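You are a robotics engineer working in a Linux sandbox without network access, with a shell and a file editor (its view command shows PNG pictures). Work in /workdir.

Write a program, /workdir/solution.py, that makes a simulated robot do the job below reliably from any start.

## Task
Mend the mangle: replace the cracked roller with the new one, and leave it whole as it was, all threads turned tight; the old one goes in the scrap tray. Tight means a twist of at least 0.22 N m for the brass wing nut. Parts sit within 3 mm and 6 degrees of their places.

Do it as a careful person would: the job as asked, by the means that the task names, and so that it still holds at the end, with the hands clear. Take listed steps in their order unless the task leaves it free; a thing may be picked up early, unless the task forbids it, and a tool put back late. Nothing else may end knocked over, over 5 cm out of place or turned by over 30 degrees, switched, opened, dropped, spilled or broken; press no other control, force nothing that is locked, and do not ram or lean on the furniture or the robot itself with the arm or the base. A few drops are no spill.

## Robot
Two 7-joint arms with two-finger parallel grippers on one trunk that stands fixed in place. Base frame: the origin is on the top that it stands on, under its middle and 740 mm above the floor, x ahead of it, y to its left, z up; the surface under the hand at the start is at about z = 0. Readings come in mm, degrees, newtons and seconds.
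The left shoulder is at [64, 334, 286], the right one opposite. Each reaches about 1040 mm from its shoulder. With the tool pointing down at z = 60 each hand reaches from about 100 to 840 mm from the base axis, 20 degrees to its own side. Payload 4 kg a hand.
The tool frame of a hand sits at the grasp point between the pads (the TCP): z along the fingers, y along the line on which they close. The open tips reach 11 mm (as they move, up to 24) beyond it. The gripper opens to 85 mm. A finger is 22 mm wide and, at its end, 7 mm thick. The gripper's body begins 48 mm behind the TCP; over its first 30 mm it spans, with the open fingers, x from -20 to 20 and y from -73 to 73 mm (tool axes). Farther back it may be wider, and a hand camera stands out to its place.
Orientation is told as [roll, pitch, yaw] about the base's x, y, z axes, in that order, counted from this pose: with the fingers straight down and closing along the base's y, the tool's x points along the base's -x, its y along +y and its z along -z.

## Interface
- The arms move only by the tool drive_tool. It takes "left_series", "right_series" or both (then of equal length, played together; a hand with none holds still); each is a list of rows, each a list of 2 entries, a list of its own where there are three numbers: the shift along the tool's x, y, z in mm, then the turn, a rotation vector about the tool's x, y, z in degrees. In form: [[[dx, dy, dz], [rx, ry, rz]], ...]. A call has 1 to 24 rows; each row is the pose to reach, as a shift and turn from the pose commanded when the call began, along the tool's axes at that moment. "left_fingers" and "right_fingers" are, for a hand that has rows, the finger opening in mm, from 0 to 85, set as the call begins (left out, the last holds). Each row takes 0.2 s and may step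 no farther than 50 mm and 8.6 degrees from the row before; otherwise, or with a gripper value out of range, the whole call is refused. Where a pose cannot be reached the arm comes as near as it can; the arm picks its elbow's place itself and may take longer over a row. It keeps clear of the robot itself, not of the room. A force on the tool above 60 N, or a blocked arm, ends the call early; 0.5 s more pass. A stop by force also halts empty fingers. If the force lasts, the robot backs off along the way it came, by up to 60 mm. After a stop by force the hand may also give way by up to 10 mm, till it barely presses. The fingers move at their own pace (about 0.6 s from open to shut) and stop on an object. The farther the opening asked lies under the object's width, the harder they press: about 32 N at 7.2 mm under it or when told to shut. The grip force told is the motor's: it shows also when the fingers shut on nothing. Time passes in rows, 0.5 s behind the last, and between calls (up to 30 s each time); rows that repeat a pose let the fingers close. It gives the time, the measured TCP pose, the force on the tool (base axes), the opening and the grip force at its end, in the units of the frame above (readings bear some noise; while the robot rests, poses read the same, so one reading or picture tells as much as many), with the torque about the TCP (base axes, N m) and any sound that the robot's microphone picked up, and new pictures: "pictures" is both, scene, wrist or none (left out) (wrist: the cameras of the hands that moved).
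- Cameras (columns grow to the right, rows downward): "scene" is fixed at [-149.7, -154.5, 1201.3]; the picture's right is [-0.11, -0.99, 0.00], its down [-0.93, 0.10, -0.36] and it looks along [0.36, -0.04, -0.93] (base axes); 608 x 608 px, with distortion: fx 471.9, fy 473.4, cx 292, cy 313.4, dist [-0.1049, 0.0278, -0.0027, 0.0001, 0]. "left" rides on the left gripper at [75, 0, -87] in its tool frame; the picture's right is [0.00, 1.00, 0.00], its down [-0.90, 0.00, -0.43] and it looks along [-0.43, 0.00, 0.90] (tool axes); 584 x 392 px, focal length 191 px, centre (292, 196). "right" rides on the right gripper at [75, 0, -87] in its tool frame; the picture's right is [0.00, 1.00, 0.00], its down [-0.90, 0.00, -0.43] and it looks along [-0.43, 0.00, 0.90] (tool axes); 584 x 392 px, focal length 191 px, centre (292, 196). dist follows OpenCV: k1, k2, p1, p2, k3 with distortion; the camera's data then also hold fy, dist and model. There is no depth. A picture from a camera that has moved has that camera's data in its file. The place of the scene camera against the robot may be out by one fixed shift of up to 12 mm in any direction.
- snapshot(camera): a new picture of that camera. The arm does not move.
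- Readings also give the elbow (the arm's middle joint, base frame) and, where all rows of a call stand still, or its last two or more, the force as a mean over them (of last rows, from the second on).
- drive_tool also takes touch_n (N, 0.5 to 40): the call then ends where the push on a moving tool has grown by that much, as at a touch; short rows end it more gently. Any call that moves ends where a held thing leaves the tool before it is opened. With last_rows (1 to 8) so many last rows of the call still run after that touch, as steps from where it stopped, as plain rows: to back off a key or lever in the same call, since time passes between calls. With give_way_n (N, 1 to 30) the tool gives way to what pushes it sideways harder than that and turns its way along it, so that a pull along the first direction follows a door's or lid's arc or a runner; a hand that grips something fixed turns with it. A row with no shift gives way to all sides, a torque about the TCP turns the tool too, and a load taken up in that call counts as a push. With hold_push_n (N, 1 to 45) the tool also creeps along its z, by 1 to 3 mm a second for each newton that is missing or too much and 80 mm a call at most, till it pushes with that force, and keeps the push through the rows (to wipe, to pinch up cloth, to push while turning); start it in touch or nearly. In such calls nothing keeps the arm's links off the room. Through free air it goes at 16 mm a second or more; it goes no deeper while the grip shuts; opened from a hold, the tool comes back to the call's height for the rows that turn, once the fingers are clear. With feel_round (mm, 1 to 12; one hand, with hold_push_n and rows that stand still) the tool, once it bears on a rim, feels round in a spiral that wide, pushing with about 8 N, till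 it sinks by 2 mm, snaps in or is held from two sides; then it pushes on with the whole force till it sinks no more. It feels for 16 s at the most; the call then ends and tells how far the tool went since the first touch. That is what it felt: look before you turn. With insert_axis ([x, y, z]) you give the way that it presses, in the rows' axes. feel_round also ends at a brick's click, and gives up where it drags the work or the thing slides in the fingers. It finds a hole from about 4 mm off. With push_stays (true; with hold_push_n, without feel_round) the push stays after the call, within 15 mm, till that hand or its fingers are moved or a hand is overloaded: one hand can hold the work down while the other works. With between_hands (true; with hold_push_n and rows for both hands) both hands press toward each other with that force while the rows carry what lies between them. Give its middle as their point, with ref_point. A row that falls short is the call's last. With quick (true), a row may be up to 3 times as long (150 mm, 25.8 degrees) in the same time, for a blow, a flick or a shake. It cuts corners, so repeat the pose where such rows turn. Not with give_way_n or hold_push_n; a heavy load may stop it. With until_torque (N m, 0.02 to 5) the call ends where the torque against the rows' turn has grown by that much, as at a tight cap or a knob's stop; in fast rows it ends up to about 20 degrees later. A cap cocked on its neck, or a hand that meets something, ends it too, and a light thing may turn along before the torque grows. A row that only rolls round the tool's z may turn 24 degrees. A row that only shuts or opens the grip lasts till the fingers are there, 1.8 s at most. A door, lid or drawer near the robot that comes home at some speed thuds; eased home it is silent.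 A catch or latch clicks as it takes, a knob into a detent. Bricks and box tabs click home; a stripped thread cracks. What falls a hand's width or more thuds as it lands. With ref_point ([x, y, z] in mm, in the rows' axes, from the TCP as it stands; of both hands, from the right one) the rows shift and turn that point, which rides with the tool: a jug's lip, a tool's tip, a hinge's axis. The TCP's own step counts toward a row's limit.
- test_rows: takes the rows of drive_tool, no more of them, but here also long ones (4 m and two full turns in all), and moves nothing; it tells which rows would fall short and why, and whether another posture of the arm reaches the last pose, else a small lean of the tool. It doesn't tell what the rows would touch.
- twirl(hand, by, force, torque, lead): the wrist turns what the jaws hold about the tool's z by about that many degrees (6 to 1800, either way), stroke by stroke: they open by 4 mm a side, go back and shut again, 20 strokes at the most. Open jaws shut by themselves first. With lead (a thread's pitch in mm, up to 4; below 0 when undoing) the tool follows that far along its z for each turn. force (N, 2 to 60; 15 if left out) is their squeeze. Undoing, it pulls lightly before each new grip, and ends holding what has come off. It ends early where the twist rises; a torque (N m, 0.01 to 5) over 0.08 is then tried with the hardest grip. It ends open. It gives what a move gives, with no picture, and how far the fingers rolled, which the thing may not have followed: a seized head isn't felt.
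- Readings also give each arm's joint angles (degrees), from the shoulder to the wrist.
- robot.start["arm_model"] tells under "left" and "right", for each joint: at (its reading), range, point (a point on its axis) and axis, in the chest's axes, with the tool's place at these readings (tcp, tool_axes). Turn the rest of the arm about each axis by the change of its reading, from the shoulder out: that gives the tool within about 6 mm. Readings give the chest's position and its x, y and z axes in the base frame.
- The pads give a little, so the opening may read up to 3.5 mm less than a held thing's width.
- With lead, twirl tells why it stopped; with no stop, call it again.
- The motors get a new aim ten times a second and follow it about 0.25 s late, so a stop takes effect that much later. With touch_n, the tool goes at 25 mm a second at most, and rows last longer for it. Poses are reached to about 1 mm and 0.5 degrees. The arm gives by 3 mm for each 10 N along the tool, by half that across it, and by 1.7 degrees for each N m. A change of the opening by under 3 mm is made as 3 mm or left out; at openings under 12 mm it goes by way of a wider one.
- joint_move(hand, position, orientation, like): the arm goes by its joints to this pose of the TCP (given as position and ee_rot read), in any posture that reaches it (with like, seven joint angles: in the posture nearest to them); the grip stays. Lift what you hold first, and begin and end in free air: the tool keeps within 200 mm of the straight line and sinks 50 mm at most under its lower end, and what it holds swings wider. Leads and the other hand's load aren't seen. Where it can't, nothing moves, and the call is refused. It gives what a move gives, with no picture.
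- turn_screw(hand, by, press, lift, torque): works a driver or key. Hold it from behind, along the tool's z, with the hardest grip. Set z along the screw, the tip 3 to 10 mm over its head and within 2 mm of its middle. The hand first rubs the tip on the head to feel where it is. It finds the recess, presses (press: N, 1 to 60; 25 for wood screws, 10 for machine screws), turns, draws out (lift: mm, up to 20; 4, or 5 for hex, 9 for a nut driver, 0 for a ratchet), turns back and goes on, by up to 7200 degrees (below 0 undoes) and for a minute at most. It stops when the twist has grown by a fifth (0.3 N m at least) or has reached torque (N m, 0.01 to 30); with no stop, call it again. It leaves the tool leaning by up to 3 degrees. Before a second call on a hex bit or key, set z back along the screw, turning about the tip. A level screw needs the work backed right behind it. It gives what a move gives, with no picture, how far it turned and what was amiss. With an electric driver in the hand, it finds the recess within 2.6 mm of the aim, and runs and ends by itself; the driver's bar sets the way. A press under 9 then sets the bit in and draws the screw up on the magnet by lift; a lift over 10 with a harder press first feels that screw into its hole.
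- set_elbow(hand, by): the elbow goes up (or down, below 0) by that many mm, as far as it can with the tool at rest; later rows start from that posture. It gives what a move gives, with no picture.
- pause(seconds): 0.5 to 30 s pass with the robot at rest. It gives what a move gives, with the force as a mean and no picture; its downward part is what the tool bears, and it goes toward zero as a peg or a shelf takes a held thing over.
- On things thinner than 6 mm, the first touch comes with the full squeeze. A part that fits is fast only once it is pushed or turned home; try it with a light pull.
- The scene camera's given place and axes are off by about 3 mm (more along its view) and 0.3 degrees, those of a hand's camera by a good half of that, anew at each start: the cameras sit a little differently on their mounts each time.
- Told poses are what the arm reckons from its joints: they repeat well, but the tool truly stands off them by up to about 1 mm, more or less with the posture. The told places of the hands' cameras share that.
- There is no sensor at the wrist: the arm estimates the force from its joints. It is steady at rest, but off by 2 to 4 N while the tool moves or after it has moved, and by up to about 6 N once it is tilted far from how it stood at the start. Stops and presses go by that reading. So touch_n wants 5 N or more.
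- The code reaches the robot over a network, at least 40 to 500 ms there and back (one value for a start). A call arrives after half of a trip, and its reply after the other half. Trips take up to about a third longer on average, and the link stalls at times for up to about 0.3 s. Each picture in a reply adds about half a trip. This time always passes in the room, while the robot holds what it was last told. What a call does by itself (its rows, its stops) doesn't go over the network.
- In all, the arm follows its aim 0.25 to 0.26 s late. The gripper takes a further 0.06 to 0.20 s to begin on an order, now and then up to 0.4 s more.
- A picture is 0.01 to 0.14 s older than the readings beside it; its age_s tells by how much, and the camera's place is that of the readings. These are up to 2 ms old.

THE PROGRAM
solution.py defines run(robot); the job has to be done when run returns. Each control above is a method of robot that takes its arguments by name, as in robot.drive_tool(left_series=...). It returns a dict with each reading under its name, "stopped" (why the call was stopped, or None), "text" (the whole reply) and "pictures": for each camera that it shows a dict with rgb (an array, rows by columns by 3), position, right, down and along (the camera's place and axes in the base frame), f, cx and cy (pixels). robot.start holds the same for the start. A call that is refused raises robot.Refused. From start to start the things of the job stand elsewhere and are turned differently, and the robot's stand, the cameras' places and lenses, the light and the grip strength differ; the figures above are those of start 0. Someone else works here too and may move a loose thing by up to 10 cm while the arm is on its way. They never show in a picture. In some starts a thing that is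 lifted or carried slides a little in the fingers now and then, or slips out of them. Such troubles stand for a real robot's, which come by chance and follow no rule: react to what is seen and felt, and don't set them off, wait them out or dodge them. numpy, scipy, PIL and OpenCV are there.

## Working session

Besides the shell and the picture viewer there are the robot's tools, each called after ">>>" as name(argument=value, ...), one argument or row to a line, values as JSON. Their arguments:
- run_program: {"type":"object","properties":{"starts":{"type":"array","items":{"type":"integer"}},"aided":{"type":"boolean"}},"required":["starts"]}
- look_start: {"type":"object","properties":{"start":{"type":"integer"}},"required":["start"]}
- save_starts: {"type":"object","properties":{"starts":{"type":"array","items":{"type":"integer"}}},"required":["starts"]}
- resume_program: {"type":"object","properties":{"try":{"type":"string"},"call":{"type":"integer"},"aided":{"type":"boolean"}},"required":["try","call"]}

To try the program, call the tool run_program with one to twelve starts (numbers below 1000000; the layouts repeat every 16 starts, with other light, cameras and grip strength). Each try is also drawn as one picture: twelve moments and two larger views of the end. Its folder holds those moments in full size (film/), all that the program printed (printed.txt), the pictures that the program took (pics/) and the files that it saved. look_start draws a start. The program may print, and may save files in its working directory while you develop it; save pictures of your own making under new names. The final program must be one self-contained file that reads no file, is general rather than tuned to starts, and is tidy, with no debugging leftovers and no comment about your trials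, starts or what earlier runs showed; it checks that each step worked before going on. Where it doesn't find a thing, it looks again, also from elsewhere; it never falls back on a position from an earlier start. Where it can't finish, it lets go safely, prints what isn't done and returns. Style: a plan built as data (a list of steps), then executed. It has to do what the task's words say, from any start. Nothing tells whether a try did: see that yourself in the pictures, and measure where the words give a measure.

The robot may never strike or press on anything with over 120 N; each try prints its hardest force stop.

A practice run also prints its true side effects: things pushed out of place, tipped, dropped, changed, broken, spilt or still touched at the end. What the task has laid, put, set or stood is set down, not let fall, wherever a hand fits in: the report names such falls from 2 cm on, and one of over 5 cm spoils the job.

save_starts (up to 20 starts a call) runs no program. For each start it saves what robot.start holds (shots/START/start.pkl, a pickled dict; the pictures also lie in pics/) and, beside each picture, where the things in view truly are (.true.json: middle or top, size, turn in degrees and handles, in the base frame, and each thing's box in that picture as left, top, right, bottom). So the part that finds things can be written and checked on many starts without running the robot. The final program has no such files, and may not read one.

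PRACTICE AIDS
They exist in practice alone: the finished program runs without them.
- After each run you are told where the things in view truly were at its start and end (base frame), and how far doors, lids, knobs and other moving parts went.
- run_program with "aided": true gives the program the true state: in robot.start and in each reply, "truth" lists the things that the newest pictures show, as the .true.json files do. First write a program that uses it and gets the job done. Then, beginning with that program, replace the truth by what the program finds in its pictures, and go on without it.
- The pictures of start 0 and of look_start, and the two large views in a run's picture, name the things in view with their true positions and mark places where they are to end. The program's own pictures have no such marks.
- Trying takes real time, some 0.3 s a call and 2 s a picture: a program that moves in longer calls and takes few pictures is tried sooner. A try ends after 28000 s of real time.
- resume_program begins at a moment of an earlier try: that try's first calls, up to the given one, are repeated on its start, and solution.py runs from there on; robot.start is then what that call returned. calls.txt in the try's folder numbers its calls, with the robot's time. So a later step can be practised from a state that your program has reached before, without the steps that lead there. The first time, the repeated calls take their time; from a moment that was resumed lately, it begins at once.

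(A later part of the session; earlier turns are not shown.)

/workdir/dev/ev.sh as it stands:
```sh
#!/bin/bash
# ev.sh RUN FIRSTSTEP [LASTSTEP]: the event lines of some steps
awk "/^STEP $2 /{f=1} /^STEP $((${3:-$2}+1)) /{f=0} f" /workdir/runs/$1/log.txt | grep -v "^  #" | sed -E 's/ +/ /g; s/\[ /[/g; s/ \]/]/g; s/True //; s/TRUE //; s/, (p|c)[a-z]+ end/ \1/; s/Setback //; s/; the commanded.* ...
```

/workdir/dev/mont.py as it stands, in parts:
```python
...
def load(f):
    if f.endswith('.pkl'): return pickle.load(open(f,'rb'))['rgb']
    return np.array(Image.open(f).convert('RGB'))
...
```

```bash
cd /workdir && python - <<'E'
import pickle,glob
seen={}
for r in glob.glob('runs/01[48]_start*'):
    f=sorted(glob.glob(r+'/v*.pkl'))[-1]; p=pickle.load(open(f,'rb'))['readings']
    for k,v in p.items():
        if not k.startswith(('left_','right_','chest','arm_model','clock')): seen.setdefault(k,[]).append(str(v)[:260])
for k,v in seen.items(): print(k,len(v),v[:2])
E
grep -h "^HOLD" -B8 runs/018_start*/log.txt | grep -E "^(PUT|HOLD)" | grep -A1 "PUT.*roller" | grep HOLD | cut -c1-70 | sed -E 's/ +/ /g' | tr '\n' ';'; dev/ev.sh 018_start17 12;  dev/ev.sh 018_start26 5 5;  dev/ev.sh 018_start26 17
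```

```text
stopped 24 ['None', 'None']
left joints allow a turn about the tool's z of 24 ['[230.0, -180.0]', '[240.0, -180.0]']
taken 24 ['', '']
right joints allow a turn about the tool's z of 24 ['[160.0, -260.0]', '[250.0, -290.0]']
stopped in row 11 (left hand) 14 ["the force on the tool changed by as much as was asked; the commanded pose now lies on the row's line, as far along as the tool got", "the force on the tool changed by as much as was asked; the commanded pose now lies on the row's line, as far along as the tool got"]
stopped in row 10 (right hand) 19 ["the force on the tool changed by as much as was asked; the commanded pose now lies on the row's line, as far along as the tool got", "the force on the tool changed by as much as was asked; the commanded pose now lies on the row's line, as far along as the tool got"]
stopped in row 14 (right hand) 2 ["the force on the tool changed by as much as was asked; the commanded pose now lies on the row's line, as far along as the tool got", "the force on the tool changed by as much as was asked; the commanded pose now lies on the row's line, as far along as the tool got"]
stopped in row 13 (right hand) 9 ["the force on the tool changed by as much as was asked; the commanded pose now lies on the row's line, as far along as the tool got", "the force on the tool changed by as much as was asked; the commanded pose now lies on the row's line, as far along as the tool got"]
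stopped in row 12 (right hand) 19 ["the force on the tool changed by as much as was asked; the commanded pose now lies on the row's line, as far along as the tool got", "the force on the tool changed by as much as was asked; the commanded pose now lies on the row's line, as far along as the tool got"]
stopped in row 11 (right hand) 20 ["the force on the tool changed by as much as was asked; the commanded pose now lies on the row's line, as far along as the tool got", "the force on the tool changed by as much as was asked; the commanded pose now lies on the row's line, as far along as the tool got"]
stopped in row 23 (right hand) 7 ["the force on the tool changed by as much as was asked; the commanded pose now lies on the row's line, as far along as the tool got", 'the torque grew by the amount asked; the commanded pose is now the measured one']
stopped in row 9 (right hand) 15 ['the torque grew by the amount asked; the commanded pose is now the measured one', 'the torque grew by the amount asked; the commanded pose is now the measured one']
stopped in row 3 (right hand) 11 ['the torque grew by the amount asked; the commanded pose is now the measured one', 'the torque grew by the amount asked; the commanded pose is now the measured one']
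every row is in reach 12 ['', '']
stopped in row 12 (left hand) 11 ["the force on the tool changed by as much as was asked; the commanded pose now lies on the row's line, as far along as the tool got", "the force on the tool changed by as much as was asked; the commanded pose now lies on the row's line, as far along as the tool got"]
right hand out of reach, approached as far as the arm can 11 ['row 1', 'row 1']
stopped in row 10 (left hand) 5 ["the force on the tool changed by as much as was asked; the commanded pose now lies on the row's line, as far along as the tool got", "the force on the tool changed by as much as was asked; the commanded pose now lies on the row's line, as far along as the tool got"]
stopped in row 9 (left hand) 4 ["the force on the tool changed by as much as was asked; the commanded pose now lies on the row's line, as far along as the tool got", "the force on the tool changed by as much as was asked; the commanded pose now lies on the row's line, as far along as the tool got"]
left hand would fall short 1 ['row 20, 21, 22, 23, 24 (row 20: joint 1 at its end (1 is at the shoulder); short by 39.0 mm and 3.0 degrees; another posture of the arm reaches the last pose)']
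left hand out of reach, approached as far as the arm can 1 ['row 1']
stopped in row 8 (right hand) 6 ['the torque grew by the amount asked; the commanded pose is now the measured one', "the force on the tool changed by as much as was asked; the commanded pose now lies on the row's line, as far along as the tool got"]
stopped in row 8 (left hand) 3 ["the force on the tool changed by as much as was asked; the commanded pose now lies on the row's line, as far along as the tool got", "the force on the tool changed by as much as was asked; the commanded pose now lies on the row's line, as far along as the tool got"]
stopped in row 3 (left hand) 2 ['the torque grew by the amount asked; the commanded pose is now the measured one', 'the torque grew by the amount asked; the commanded pose is now the measured one']
stopped in row 15 (left hand) 1 ["the force on the tool changed by as much as was asked; the commanded pose now lies on the row's line, as far along as the tool got"]
stopped in row 17 (left hand) 1 ["the force on the tool changed by as much as was asked; the commanded pose now lies on the row's line, as far along as the tool got"]
stopped in row 7 (right hand) 5 ["the force on the tool changed by as much as was asked; the commanded pose now lies on the row's line, as far along as the tool got", 'the held thing left the tool; the commanded pose is now the measured one']
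the right tool went since the first touch 5 ['[-0.1, -0.3, -0.3]', '[1.9, -0.3, -58.3]']
stopped in row 4 (right hand) 5 ["the force on the tool changed by as much as was asked; the commanded pose now lies on the row's line, as far along as the tool got", "the force on the tool changed by as much as was asked; the commanded pose now lies on the row's line, as far along as the tool got"]
stopped in row 13 (left hand) 2 ["the force on the tool changed by as much as was asked; the commanded pose now lies on the row's line, as far along as the tool got", "the force on the tool changed by as much as was asked; the commanded pose now lies on the row's line, as far along as the tool got"]
stopped in row 4 (left hand) 3 ["the force on the tool changed by as much as was asked; the commanded pose now lies on the row's line, as far along as the tool got", 'the torque grew by the amount asked; the commanded pose is now the measured one']
stopped in row 19 (right hand) 2 ["the force on the tool changed by as much as was asked; the commanded pose now lies on the row's line, as far along as the tool got", 'the held thing left the tool; the commanded pose is now the measured one']
stopped in row 5 (right hand) 4 ["the force on the tool changed by as much as was asked; the commanded pose now lies on the row's line, as far along as the tool got", 'the held thing left the tool; the commanded pose is now the measured one']
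stopped in row 15 (right hand) 2 ["the force on the tool changed by as much as was asked; the commanded pose now lies on the row's line, as far along as the tool got", "the force on the tool changed by as much as was asked; the commanded pose now lies on the row's line, as far along as the tool got"]
heard 3 ['thud', 'thud']
right hand would fall short 4 ['row 21, 22, 23 (row 21: joint 1 at its end (1 is at the shoulder); short by 39.0 mm and 7.0 degrees; another posture of the arm reaches the last pose)', 'row 24 (row 24: joint 1 at its end (1 is at the shoulder); short by 36.0 mm and 4.0 degrees; another posture of the arm reaches the last pose)']
stopped in row 2 (right hand) 1 ['the torque grew by the amount asked; the commanded pose is now the measured one']
stopped in row 16 (right hand) 1 ['the held thing left the tool; the commanded pose is now the measured one']
stopped in row 24 (left hand) 1 ["the force on the tool changed by as much as was asked; the commanded pose now lies on the row's line, as far along as the tool got"]
the left tool went since the first touch 1 ['[-0.5, 1.8, -0.9]']
stopped in row 5 (left hand) 1 ["the force on the tool changed by as much as was asked; the commanded pose now lies on the row's line, as far along as the tool got"]
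stopped in row 14 (left hand) 1 ["the force on the tool changed by as much as was asked; the commanded pose now lies on the row's line, as far along as the tool got"]
stopped in row 23 (left hand) 1 ['the torque grew by the amount asked; the commanded pose is now the measured one']
HOLD q0.67 slid0.67 d[ 0.6 -0.3 -1. ] r[ 0. -0. -0.] ;HOLD q0.44 slid0.46 d[-0. -0.6 2.5] r[ 0. -0. 0.3] ;HOLD q0.66 slid0.66 d[ 0.5 0.3 -0.8] r[-0. -0. -0.1] ;HOLD q0.56 slid0.56 d[ 0.1 -0.2 -2. ] r[ 0. 0. -0.1] ;HOLD q0.4 slid0.4 d[-0.2 -0.1 -0.1] r[-0. 0. 0.1] ;HOLD q0.58 slid0.58 d[ 0.9 -0.3 -0.6] r[-0. 0. -0.] ;HOLD q0.67 slid0.67 d[-0.3 -0.2 -1. ] r[-0. -0. 0.1] ;HOLD q0.53 slid0.54 d[-0.1 -0.2 -0.9] r[-0. 0. -0.1] ;HOLD q0.69 slid0.69 d[ 1.1 0.4 -0.3] r[-0. -0. 0.1] ;HOLD q0.52 slid0.51 d[-0.2 0.1 -1.3] r[ 0. -0. 0.3] ;HOLD q0.61 slid0.61 d[ 1.8 0.2 -1.5] r[-0. -0. 0.1] ;HOLD q0.62 slid0.65 d[ 0.1 -0.3 -1.1] r[-0. -0. -0.2] ;HOLD q0.53 slid0.52 d[-1.3 -0.3 -1.6] r[0. 0. 0.2] ;HOLD q0.64 slid0.64 d[-0. -0.4 -1.2] r[ 0. 0. -0.1] ;HOLD q0.37 slid0.38 d[-0.3 -0.2 0.2] r[0. 0. 0.2] ;HOLD q0.68 slid0.69 d[ 0.6 0.2 -1.5] r[ 0. -0. -0.2] ;HOLD q0.54 slid0.55 d[-0.9 0.3 -0.8] r[ 0. -0. -0.1] ;HOLD q0.68 slid0.69 d[ 0. -0.1 -1.5] r[ 0. 0. -0.] ;HOLD q0.53 slid0.53 d[ 0.4 -0.1 0.1] r[-0. -0. 0.1] ;HOLD q0.69 slid0.7 d[ 0.9 0.1 -1.5] r[0. 0. 0.1] ;HOLD q0.54 slid0.59 d[ 0.4 -0.1 1.9] r[ 0. -0. 0.2] ;HOLD q0.66 slid0.65 d[ 1.2 0.4 -1. ] r[-0. 0. 0.] ;HOLD q0.53 slid0.53 d[-0. -0.1 -2.3] r[-0. -0. 0.1] ;HOLD q0.6 slid0.68 d[-0.6 -0.3 -0.9] r[0. 0. 0.1] ;HOLD q0.56 slid0.57 d[ 0.2 -0.2 -1.5] r[-0. 0. 0.5] ;HOLD q0.66 slid0.67 d[ 0.5 0.1 -1.9] r[ 0. -0. 0.1] ;HOLD q0.59 slid0.6 d[ 0.4 0.2 -1.5] r[ 0. 0. -0.1] ;STEP 12 fit the new roller #436 t776.0 cpu59
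ID new roller q0.49 max0.49 n4 [77.7 104.7 27.5] yaw 6.5 tilt 0.0 
TAKE new roller right w45 [85.6 105.6 39.] polar [436.3 86.6 39. -80.2 0. -0.] #446
PUT new roller Seat #452
HOLD q0.56 slid0.56 d[0.1 -0.2 -2.] r[0. 0. -0.1] 
!! put: it cannot be set down from this grip
PUT new roller Aside #457
HOLD q0.4 slid0.4 d[-0.2 -0.1 -0.1] r[-0. 0. 0.1] 
LOWER new roller high 0.9 off [0.4 -0.5]
ID new roller q0.65 max0.65 n1 [129.9 -768.5 22.5] yaw 0.0 tilt 0.0 
TAKE new roller right w45 [137.9 -768.5 34.] polar [445.4 -79.9 34. 79.9 0. -0.] #476
PUT new roller Seat #481
HOLD q0.58 slid0.58 d[0.9 -0.3 -0.6] r[-0. 0. -0.] 
LOWER new roller high 6.5 off [-0.2 0.4]
ID new roller q0.6 max0.6 n1 [193.9 -200.5 125.5] yaw 90.0 tilt 0.0 
STEP 5 take off the pressure bar #215 t359.4 cpu25
ID pressure bar q0.69 max0.69 n1 [244.3 -251.2 186.] yaw 89.9 tilt 0.0 
TAKE pressure bar right w34 [244.4 -206.2 204.4] polar [221.9 33.9 204.4 56. 0. -0.] #221
PUT pressure bar Aside #226
HOLD q0.67 slid0.67 d[0.5 0.2 0.9] r[-0. 0. -0.3] 
LOWER pressure bar high -0.6 off [0.4 1.]
ID pressure bar q0.7 max0.7 n1 [489.7 -290.1 8.] yaw 90.3 tilt 0.0 
STEP 17 refit the pressure bar #555 t893.1 cpu62
ID pressure bar q0.66 max0.66 n1 [489.4 -290.2 8.] yaw 90.3 tilt 0.0 
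TAKE pressure bar right w34 [489.2 -245.2 26.4] polar [437.3 11.2 26.4 79.1 0. -0.] #561
!! take: stopped in row 12 (right hand): the force on the tool changed by as much as was asked
ID pressure bar q0.28 max0.65 n6 [476.7 -370.8 8.] yaw 90.2 tilt 0.0 
TAKE pressure bar right w34 [476.6 -325.8 26.4] polar [416.4 0.6 26.4 89.6 0. -0.] #572
PUT pressure bar Seat #577
HOLD q0.69 slid0.7 d[0.1 -0.1 0.6] r[-0. -0. -0.] 
LOWER pressure bar high -0.6 off [0.2 0.3]
ID pressure bar q0.73 max0.73 n1 [244.3 -250.4 186.] yaw 90.1 tilt 0.0 
```

```bash
cd /workdir && wc -l src/*.py && cat src/e_arm.py
```

```text
  214 src/a_geometry.py
   77 src/b_models.py
  229 src/c_vision.py
  144 src/d_things.py
  230 src/e_arm.py
  173 src/f_scene.py
  296 src/g_grips.py
  357 src/h_job.py
 1720 total
# ---------------------------------------------------------------- the arms

WIDE_OPEN = 85
TRAVEL_PACE, NEAR_PACE, TOUCH_PACE = 40.0, 5.0, 1.2  # mm for each row


class Setback(Exception):
    """Something did not go as it was meant to, but may at another try."""


class Stuck(Setback):
    """An arm cannot go a way from the posture that it is in."""


class Lost(Exception):
    """A thing cannot be found anywhere."""


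def eased(count):
    """Shares of a way, in steps of 1 / count at most, that begin and end gently."""
    speeds = np.ones(int(np.ceil(count)) + (count > 1))
    speeds[[0, -1]] = 0.5
    return np.cumsum(speeds) / speeds.sum()


def between(start, goal, share):
    return shift(share * (goal - start)[:3, 3]) @ start @ turn(rotation_vector(inverse(start) @ goal), share)


def straight(start, goal, pace):
    length, degrees = apart(start, goal)
    return [between(start, goal, share) for share in eased(max(length / pace, degrees / 7, 1))]


def raised(pose, height):
    return shift(0, 0, height) @ pose


class Arm:
    """One arm: its readings, its reach and its plain moves."""

    def __init__(self, rig, side):
        self.rig, self.side = rig, side
        model = rig.readings["arm_model"][side]
        shoulder = np.array([*model["point"][0][:2], model["point"][1][2]])
        self.shoulder = rig.readings["chest position"] + shoulder @ np.array(rig.readings["chest axes"])
        self.foot, self.outward = shift(*self.shoulder[:2], 0), np.sign(self.shoulder[1])
        self.roll_sign = -np.sign(np.dot(model["axis"][-1], model["tool_axes"][2]))
        self.eye = CAMERA_IN_TOOL
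        self.aim, self.parked = self.pose, self.bodies()

    def reading(self, name):
        return np.asarray(self.rig.readings[f"{self.side}_{name}"], float)

    @property
    def pose(self):
        pose = shift(self.reading("position"))
        pose[:3, :3] = Rotation.from_euler("xyz", self.reading("ee_rot"), degrees=True).as_matrix()
        return pose @ FINGERS_DOWN

    @property
    def opening(self):
        return float(self.reading("grip_width"))

    @property
    def wound_up(self):
        """Whether the shoulder's joints have turned against each other till one is near its end."""
        return abs(self.reading("joint angles")[:3]).max() > 160

    def bodies(self):
        joints = [self.shoulder, self.reading("elbow"), apply(self.pose, -WRIST_TO_TCP * Z)]
        return [Body(link, shift(a) @ turn(swing(Z, b - a))) for link, a, b in zip(ARM_LINKS, joints, joints[1:])
                ] + [Body(hand(round(self.opening)), self.pose)]

    def elbow(self, pose):
        """Where the elbow is for a pose, when it stands upright."""
        wrist = apply(pose, -WRIST_TO_TCP * Z) - self.shoulder
        span = norm(wrist)
        rise = np.degrees(np.arccos((span ** 2 + UPPER_ARM ** 2 - FOREARM ** 2) / (2 * span * UPPER_ARM)))
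        return self.shoulder + UPPER_ARM * apply(turn(unit(np.cross(wrist, Z)), rise), unit(wrist))

    def polar(self, pose):
        """A pose as the wrist's radius and bearing from the shoulder, the TCP's height, roll and lean."""
        wrist = apply(pose, -WRIST_TO_TCP * Z) - self.shoulder
        local = turn(Z, -heading(wrist)) @ pose
        lean = swing(-Z, local[:3, 2])
        return np.array([norm(wrist[:2]), heading(wrist), pose[2, 3], heading((turn(-lean) @ local)[:, 0]), *lean[:2]])

    def from_polar(self, radius, bearing, height, roll=0, lean_x=0, lean_y=0):
        pose = (shift(self.shoulder) @ turn(Z, bearing) @ shift(radius, 0, 0) @ turn([lean_x, lean_y, 0])
                @ turn(Z, roll + 180) @ FINGERS_DOWN @ shift(0, 0, WRIST_TO_TCP))
        return raised(pose, height - pose[2, 3])

    def upright(self, bearing, roll):
        """A pose in which the upper arm can stand straight up."""
        return self.from_polar(FOREARM, bearing, self.shoulder[2] + UPPER_ARM - WRIST_TO_TCP, roll)

    def strain(self, pose, leeway=0):
        """How awkward a pose is for the arm: 0 is easy, and infinite is out of its reach."""
        wrist = apply(pose, -WRIST_TO_TCP * Z)
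        radius, bearing, _, roll = self.polar(pose)[:4]
        span = norm(wrist - self.shoulder)
        if (min(span - 250, 722 - span, radius - 105, 125 - abs(bearing)) < -leeway
                or angle(wrist - self.elbow(pose), pose[:3, 2]) > 112 + leeway):
            return np.inf
        return np.interp(abs(roll), [90, 155, 180], [0, 1, 5]) + ramp(span, 600, 722) + 0.5 * ramp(span, 280, 249)

    def arc(self, start, goal, bulge=0):
        """The way between two poses round the shoulder, which keeps the wrist within its range."""
        first, last = self.polar(start), self.polar(goal)
        roll = self.roll_sign * self.reading("joint angles")[-1]
        first[3] = roll + wrap(first[3] - roll) if abs(first[3]) > 150 else first[3]

        def along(share):
            radius, *rest = first + share * (last - first)
            return self.from_polar(radius + bulge * np.sin(np.pi * share), *rest)

        steps = [apart(along(share), along(share + 0.05)) for share in np.arange(0, 1, 0.05)]
        return [along(share) for share in eased(max(*20 * np.max(steps, axis=0) / [TRAVEL_PACE, 8], 1))]

    def drive(self, rows, fingers=None, tested=False, **options):
        """Drive the rows and keep track of the commanded pose; the answer is why the arm stopped, if it did."""
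        options[f"{self.side}_series"] = np.round(rows, 3).tolist()
        if tested and self.rig.call("test_rows", **options).get(f"{self.side} hand would fall short"):
            raise Stuck("the arm cannot go that way")
        if fingers is not None:
            options[f"{self.side}_fingers"] = float(min(fingers, WIDE_OPEN))
        stopped = self.rig.call("drive_tool", **options)["stopped"]
        unloaded = norm(self.reading("wrist_force")) < 5
        self.aim = between(self.aim @ shift(rows[-1][0]) @ turn(rows[-1][1]), self.pose, 1 if stopped else 0.3 * unloaded)
        return stopped

    def follow(self, poses, **options):
        while poses:
            steps = [inverse(self.aim) @ pose for pose in poses[:24]]
            rows = list(itertools.takewhile(lambda row: norm(row[1]) < 170,
                                            [(step[:3, 3], rotation_vector(step)) for step in steps]))
            if stopped := self.drive(rows, **options):
                return stopped
            length, degrees = apart(self.pose, poses[len(rows) - 1])
            if length > 12 or degrees > 5:
                self.aim = self.pose
                raise Stuck("the arm fell short of its aim")
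            poses = poses[len(rows):]
        return None

    def run(self, poses, **options):
        if stopped := self.follow(poses, **options):
            raise Setback(stopped)

    def unwind(self, goal):
        """Go by the joints to a pose high above everything, in the plainest posture that reaches it."""
        _, bearing, _, roll = self.polar(goal)[:4]
        turned = Rotation.from_matrix((goal @ FINGERS_DOWN)[:3, :3]).as_euler("xyz", degrees=True)
        with contextlib.suppress(Setback):
            self.rig.call("set_elbow", hand=self.side, by=200)
        self.rig.call("joint_move", hand=self.side, position=goal[:3, 3].tolist(), orientation=turned.tolist(),
                      like=np.array([bearing, 0, 0, 90, 0, 90, self.roll_sign * roll]).tolist())
        self.aim = self.pose

    def swing_to(self, goal):
        try:
            self.run(self.arc(self.aim, goal), tested=True)
        except Stuck:
            self.unwind(goal)

    def rise(self, height, pace, **options):
        """Go straight up, or down if the height is negative."""
        return self.follow(straight(self.aim, raised(self.aim, height), pace), **options)

    def fingers(self, opening):
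        self.drive(np.zeros((1, 2, 3)), opening)

    def feel_round(self):
        """Rub the held part round on what it has met, till it finds its way down."""
        self.drive(np.zeros((3, 2, 3)), hold_push_n=8, feel_round=5, insert_axis=(-self.aim[2, :3]).tolist())
        self.aim = self.pose

    def twist(self, degrees, step, centre, offset, **options):
        """Turn anticlockwise about the upright line through a point, and meanwhile move by an offset."""
        shares = np.linspace(0, 1, int(abs(degrees) / step) + 2)[1:]
        poses = [shift(centre + share * offset) @ turn(Z, share * degrees) @ shift(-centre) @ self.aim for share in shares]
        axis = -Z if step > 8 else self.aim[2, :3]
        return self.drive([((inverse(self.aim) @ pose)[:3, 3], axis * share * degrees)
                           for share, pose in zip(shares, poses)], **options)

    def look(self):
        return View(self.rig.picture(self.side), self.rig.bodies(), apply(self.pose, self.eye))

    def find_eye(self):
        """Learn how the camera sits on its mount from where it sees the open pads."""
        self.fingers(WIDE_OPEN)
        view = View(self.rig.picture(self.side), [], apply(self.pose, self.eye))
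        pads = fit([Body(OPEN_PADS, HERE)], self.pose, [view], [], UNTURNED, 8)
        pads = fit([Body(OPEN_PADS, HERE)], pads.pose, [view], [], UNTURNED, 3)
        if pads.support < CONVINCING:
            raise Setback(f"the {self.side} camera does not show the fingers")
        self.eye = apply(inverse(pads.pose), view.eye)


class Rig:
    """The whole robot, with its latest readings."""

    def __init__(self, robot):
        self.robot, self.readings = robot, dict(robot.start)
        self.arms = [Arm(self, "left"), Arm(self, "right")]
        self.trunk = [Body(MAST, HERE)] + [Body(ARM_BASE, arm.foot) for arm in self.arms]

    def call(self, control, **arguments):
        try:
            reply = getattr(self.robot, control)(**arguments)
        except self.robot.Refused as refusal:
            raise Setback(f"{control} was refused: {refusal}") from refusal
        self.readings.update(reply)
        return reply

    def other(self, arm):
        return self.arms[1 - self.arms.index(arm)]

    def bodies(self):
        return self.trunk + [link for arm in self.arms for link in arm.bodies()]

    def picture(self, camera):
        return self.call("snapshot", camera=camera)["pictures"][camera]

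    def overview(self):
        picture = self.picture("scene")
        return View(picture, self.bodies(), picture["position"])
```

```bash
cd /workdir && cat src/h_job.py
```

```text
# ---------------------------------------------------------------- turning a wing nut

TIGHT_TORQUE = 0.5  # N m; the reading is rough, so this is well above the 0.22 asked for
NUT_SWING_OPENING, NUT_GRIP_HEIGHT = 52, 26.4


class Turning:
    """A hand that turns a nut on its stud, half a turn at a time, and so feels where the stud truly is."""

    def __init__(self, hold, nut):
        self.hold, self.arm, self.nut = hold, hold.arm, nut[:3, 3].copy()
        self.idle_torques = [self.torque]

    @property
    def torque(self):
        return self.arm.reading("ft_torque")[2]

    @property
    def roll(self):
        return self.arm.polar(self.arm.aim)[3]

    def stroke(self, degrees, step, **options):
        """Turn the nut and follow it along the thread; the answer is why the hand stopped, if it did."""
        arm = self.arm
        start, roll = arm.pose, self.roll
        step = step if angle(arm.aim[:3, 2], -Z) < 0.6 else min(step, 8)
        stopped = arm.twist(degrees, step, self.nut, Z * PITCH * degrees / 360, **options)
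        motion, turned = arm.pose @ inverse(start), self.roll - roll
        if abs(turned) > 120:
            self.nut[:2] += np.linalg.solve(np.eye(2) - motion[:2, :2], (apply(motion, self.nut) - self.nut)[:2])
        self.nut[2] = np.clip(self.nut[2] + PITCH * turned / 360, NUT_Z, THREAD_START)
        return stopped

    def grip_again(self, degrees):
        """Open the fingers, turn the hand back, and shut them on the nut's boss."""
        arm = self.arm
        arm.fingers(NUT_SWING_OPENING)
        self.idle_torques.append(self.torque)
        over = shift(self.nut + NUT_GRIP_HEIGHT * Z) @ turn(Z, heading(arm.aim[:, 1]) - 90 + degrees) @ FINGERS_DOWN
        if stopped := arm.twist(degrees, 23, arm.aim[:3, 3], (over - arm.aim)[:3, 3]):
            raise Setback(stopped)
        if apart(arm.aim, over)[1] > 0.4:
            arm.run(straight(arm.aim, over, NEAR_PACE))
        self.idle_torques.append(self.torque)
        self.hold.shut()

    def comes_off(self):
        arm, rest = self.arm, self.arm.aim
        arm.run([raised(rest, 5)] * 2)
        if arm.pose[2, 3] > rest[2, 3] + 3.2:
            return True
        arm.run([rest])
        return False

    def off(self):
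        for _ in range(24):
            if stopped := self.stroke(max(STROKE_END - self.roll, 0), 20):
                raise Setback(stopped)
            if self.nut[2] > THREAD_START - PITCH and self.comes_off():
                return
            self.grip_again(-180)
        raise Setback("the nut does not come off")

    def tighten(self):
        """Go on in small steps, reading the twist at rest; the answer is whether the nut became tight."""
        twists = [0.0]
        for _ in range(12):
            self.stroke(-3, 2)
            twists.append(self.torque - np.mean(self.idle_torques[-6:]))
            if np.mean(twists[-2:]) > TIGHT_TORQUE:
                return True
        return False

    def on(self):
        self.arm.run([raised(self.arm.aim, -0.7)])
        for _ in range(24):
            if self.roll < 10 - STROKE_END:
                self.grip_again(180)
            nearly_down = self.nut[2] < NUT_Z + 2
            if self.stroke(-min(self.roll + STROKE_END, 190), 8 if nearly_down else 20, until_torque=0.4) and self.tighten():
                if self.nut[2] > NUT_Z + 2:
                    raise Setback("the nut binds before it is down")
                return
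        raise Setback("the nut does not become tight")


# ---------------------------------------------------------------- the skills

ATTEMPTS = 8
SURVEYS = [[(300, 0, 0), (200, 25, -20), (330, 50, 0)], [(200, -15, -20), (350, 25, 0), (280, 75, 0)]]


class Job:
    """The skills that the plan's steps call on."""

    def __init__(self, robot):
        self.rig = Rig(robot)
        self.scene = Scene(self.rig.trunk)
        self.planner = Planner(self.rig, self.scene)
        self.arm = None
        self.hold = None

    # -- moving about

    def cross(self, arm, goal, opening=None):
        up, across, down = self.planner.way(arm, goal, max(opening or 0, arm.opening), self.hold)
        for leg, fingers in ((up, None), (across, opening), (down, None)):
            if leg is across or apart(arm.aim, leg[-1])[0] > 1:
                arm.run(leg, fingers=fingers, tested=leg is across and len(leg) > 1)

    def unwind(self, arm, goal):
        """Undo the winding of the shoulder, as near to the goal as the arm can stand upright."""
        for share, roll in itertools.product((1, 0.5, 0), (0, 90)):
            pose = arm.upright(share * arm.polar(goal)[1], roll)
            with contextlib.suppress(Stuck):
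                if self.planner.roomy(arm, pose, 25, self.hold):
                    self.cross(arm, pose)
                    arm.unwind(pose)
                    return

    def travel(self, arm, goal, opening=None):
        if self.arm is not arm:
            self.park()
        self.arm = arm
        with contextlib.suppress(Stuck):
            self.cross(arm, goal, opening)
            if not arm.wound_up:
                return
        self.unwind(arm, goal)
        try:
            self.cross(arm, goal, opening)
        except Stuck:
            self.planner.failures.append((arm, goal))
            raise

    def park(self):
        if self.arm:
            self.travel(self.arm, self.planner.parking(self.arm))
            self.arm.parked, self.arm = self.arm.bodies(), None

    # -- looking

    def find_eyes(self):
        for arm in self.rig.arms:
            arm.find_eye()

    def look_around(self, stations):
        """Pictures from high above the bench; a station is a radius, an inward bearing and a lean."""
        self.park()
        arms = sorted(self.rig.arms, key=lambda arm: arm.outward * arm.pose[1, 3])
        views = [arm.look() for arm in arms]
        for arm in arms:
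            arm.swing_to(arm.from_polar(200, 0, 450))
        views.append(self.rig.overview())
        for arm in arms:
            for radius, bearing, lean in stations:
                arm.swing_to(arm.from_polar(radius, -arm.outward * bearing, 380, lean_y=lean))
                views.append(arm.look())
            arm.swing_to(arm.from_polar(200, 0, 450))
            arm.parked = arm.bodies()
        return views

    def park_both(self):
        for self.arm in self.rig.arms:
            self.park()

    def survey(self):
        scene, views = self.scene, []
        for stations in SURVEYS:
            views += self.look_around(stations)
            if scene.find_mangle(views):
                break
        else:
            raise Setback("the mangle is nowhere to be seen")
        scene.find_leaflet(views)
        for thing in map(scene.things.get, ("scrap tray", "new roller", "roller rest", "new roller")):
            thing.pose = next((poses[0] for poses in scene.candidates(thing, views, *WHOLE_BENCH, 4)), None)
        scene.map_bench(views)
        self.park_both()

    def guesses(self, thing):
        """Where to look for a thing: where it was, then round about there, then all over the bench."""
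        if thing.pose is not None:
            last, views = thing.pose, []
            yield last
            for side in spun(Z, 90):
                point = apply(shift(*last[:2, 3], 0) @ turn(Z, 45) @ side, [140, 0, 200])
                views += self.inspect(thing, shift(point), count=1)
            yield from (poses[0] for poses in self.scene.candidates(thing, views, last[:3, 3], (300, 300), 3))
        for stations in SURVEYS:
            views = self.look_around(stations)
            self.park_both()
            yield from (poses[0] for poses in self.scene.candidates(thing, views, *WHOLE_BENCH, 5))

    def inspect(self, thing, guess, count=2):
        arm, poses = self.planner.viewpoints(thing, guess, self.arm) or (None, [])
        views = []
        for pose in poses[:count]:
            self.travel(arm, pose)
            views.append(arm.look())
        return views

    def locate(self, name):
        thing = self.scene.things[name]
        for guess in self.guesses(thing):
            views = self.inspect(thing, guess)
            if views and self.scene.identify(thing, guess, views):
                return
        raise Lost(f"the {name} is nowhere to be seen")

    # -- taking and setting down

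    def withdraw(self, hold):
        """Open the fingers and go straight up."""
        arm, self.hold = hold.arm, None
        arm.fingers(max(hold.opening, arm.opening + 4))
        arm.rise((self.planner.clear_above(arm.aim, arm.opening) - arm.aim)[2, 3], 2 * NEAR_PACE)

    def take(self, hold, pose):
        arm, part = hold.arm, hold.part
        self.travel(arm, self.planner.clear_above(pose, hold.opening), hold.opening)
        try:
            arm.run(straight(arm.aim, pose, NEAR_PACE), touch_n=10)
            hold.shut()
            if stud := self.scene.stud_under(part, part.pose):
                turning = Turning(hold, part.pose)
                turning.off()
                self.scene.mangle = shift(*0.7 * (turning.nut[:2] - stud.pose[:2, 3]), 0) @ self.scene.mangle
            arm.run(straight(arm.aim, self.planner.clear_above(arm.aim, hold.width, hold), NEAR_PACE), touch_n=25)
        except Setback:
            self.planner.failures.append((arm, pose))
            if hold.firm:
                arm.rise((pose - arm.aim)[2, 3], 2 * TOUCH_PACE, touch_n=8)
            self.withdraw(hold)
            raise
        self.hold = hold

    def check_hold(self, view):
        """See how the part sits in the fingers; it counts as having slid only if that fits plainly better."""
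        hold, part = self.hold, self.hold.part
        kind, others, tool = part.kind, self.scene.bodies(part), hold.arm.pose
        hold.check()
        steady = sight(kind, tool @ hold.inside, [view], others, LEVEL, 3, tool)
        pads = tool @ shift(0, 0, 12)
        slid = best_of(sight(kind, raised(pads, -drop) @ turn(Y, pitch) @ inverse(pads) @ steady.pose,
                             [view], others, BETWEEN_PADS, 4, tool)
                       for drop in (0, 6) for pitch in (0, 10, -10, 22, -22))
        part.pose = (slid if slid.quality > max(steady.quality + 0.1, CONVINCING) else steady).pose
        hold.inside = inverse(tool) @ part.pose

    def hover(self, place):
        """Carry the part to just above its place; the answer is the hand's pose for when it has landed."""
        hold = self.hold
        pose = self.planner.landing(hold, place.poses(), least=-3)[1]
        if pose is None:
            raise Setback("it cannot be set down from this grip")
        self.travel(hold.arm, self.planner.clear_above(pose, hold.width, hold))
        return pose

    def lower(self, pose):
        """Go down till something is touched, slowest where that is likely; the answer is how far too high."""
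        arm = self.hold.arm
        for height, pace in ((max((arm.aim - pose)[2, 3] - 28, 8), TOUCH_PACE), (8, NEAR_PACE), (-18, TOUCH_PACE)):
            if (arm.aim - pose)[2, 3] > height + 1 and arm.rise(height - (arm.aim - pose)[2, 3], pace, touch_n=7):
                break
        self.hold.check()
        return (arm.pose - pose)[2, 3]

    def put(self, place):
        hold, arm, part = self.hold, self.hold.arm, self.hold.part
        self.hover(place)
        view = arm.look()
        self.check_hold(view)
        place.look_again(view)
        pose = self.hover(place)
        high = self.lower(pose)
        if high > place.slack() and isinstance(place, Seat):
            arm.feel_round()
            high = self.lower(pose)
        if high > place.slack():
            self.planner.failures.append((arm, pose))
            arm.rise(20, NEAR_PACE)
            raise Setback(f"it came to rest {high:.0f} mm too high")
        part.pose = pose @ hold.inside
        try:
            if self.scene.stud_under(part, part.pose):
                Turning(hold, raised(arm.pose, -high) @ hold.inside).on()
                part.pose = self.scene.mangle @ part.seat
        finally:
            self.withdraw(hold)
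        place.landed = True

    def let_go(self):
        """After a setback: set down what is still held, and guess where a part went that is not."""
        for _ in range(3):
            if self.hold and self.hold.firm:
                with contextlib.suppress(Setback):
                    self.put(Aside(self.scene, self.hold.part))
        if hold := self.hold:
            if hold.firm:
                hold.arm.rise(-hold.arm.aim[2, 3], NEAR_PACE, touch_n=8)
            held = hold.arm.pose @ hold.inside
            below = self.scene.ground(held[:3, 3], hold.part)
            hold.part.pose = shift(below) @ turn(Z, heading(held[:, 0])) @ hold.part.kind.lying(HERE)
            self.withdraw(hold)

    def bring(self, name, kind_of_place):
        """Bring a part to its place, by way of the bench if no grip leads there, and see that it is there."""
        part = self.scene.things[name]
        place = kind_of_place(self.scene, part)
        for _ in range(ATTEMPTS):
            try:
                self.locate(name)
                if place.reached():
                    return
                place.landed = False
                stop, hold, pose = self.planner.route(place, self.arm)
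                self.take(hold, pose)
                self.put(stop)
            except Setback as setback:
                print(f"Trying again with the {name}: {setback}")
                self.let_go()
        raise Setback(f"the {name} could not be brought to its place")


# ---------------------------------------------------------------- the plan

Step = namedtuple("Step", "words skill arguments", defaults=[()])

STACK = ["wing nut, plain end", "wing nut, crank end", "pressure bar",
         "spring, plain end", "spring, crank end", "block, plain end", "block, crank end"]
PLAN = [
    Step("find how the hands' cameras sit", Job.find_eyes),
    Step("survey the bench", Job.survey),
    Step("find the new roller", Job.locate, ["new roller"]),
    *[Step(f"take off the {name}", Job.bring, [name, Aside]) for name in STACK],
    Step("find the scrap tray", Job.locate, ["scrap tray"]),
    Step("lay the cracked roller in the scrap tray", Job.bring, ["cracked roller", ScrapTray]),
    Step("fit the new roller", Job.bring, ["new roller", Seat]),
    *[Step(f"refit the {name}", Job.bring, [name, Seat]) for name in reversed(STACK)],
    Step("see that the cracked roller is still in the scrap tray", Job.bring, ["cracked roller", ScrapTray]),
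    Step("take the hands clear", Job.park),
]


def run(robot):
    job = Job(robot)
    for done, step in enumerate(PLAN):
        try:
            step.skill(job, *step.arguments)
        except (Setback, Lost) as reason:
            print(f"Stopped: {reason}. Not done:", "; ".join(step.words for step in PLAN[done:]))
            with contextlib.suppress(Setback):
                job.let_go()
                job.park()
            return
    print("The mangle is mended.")
```

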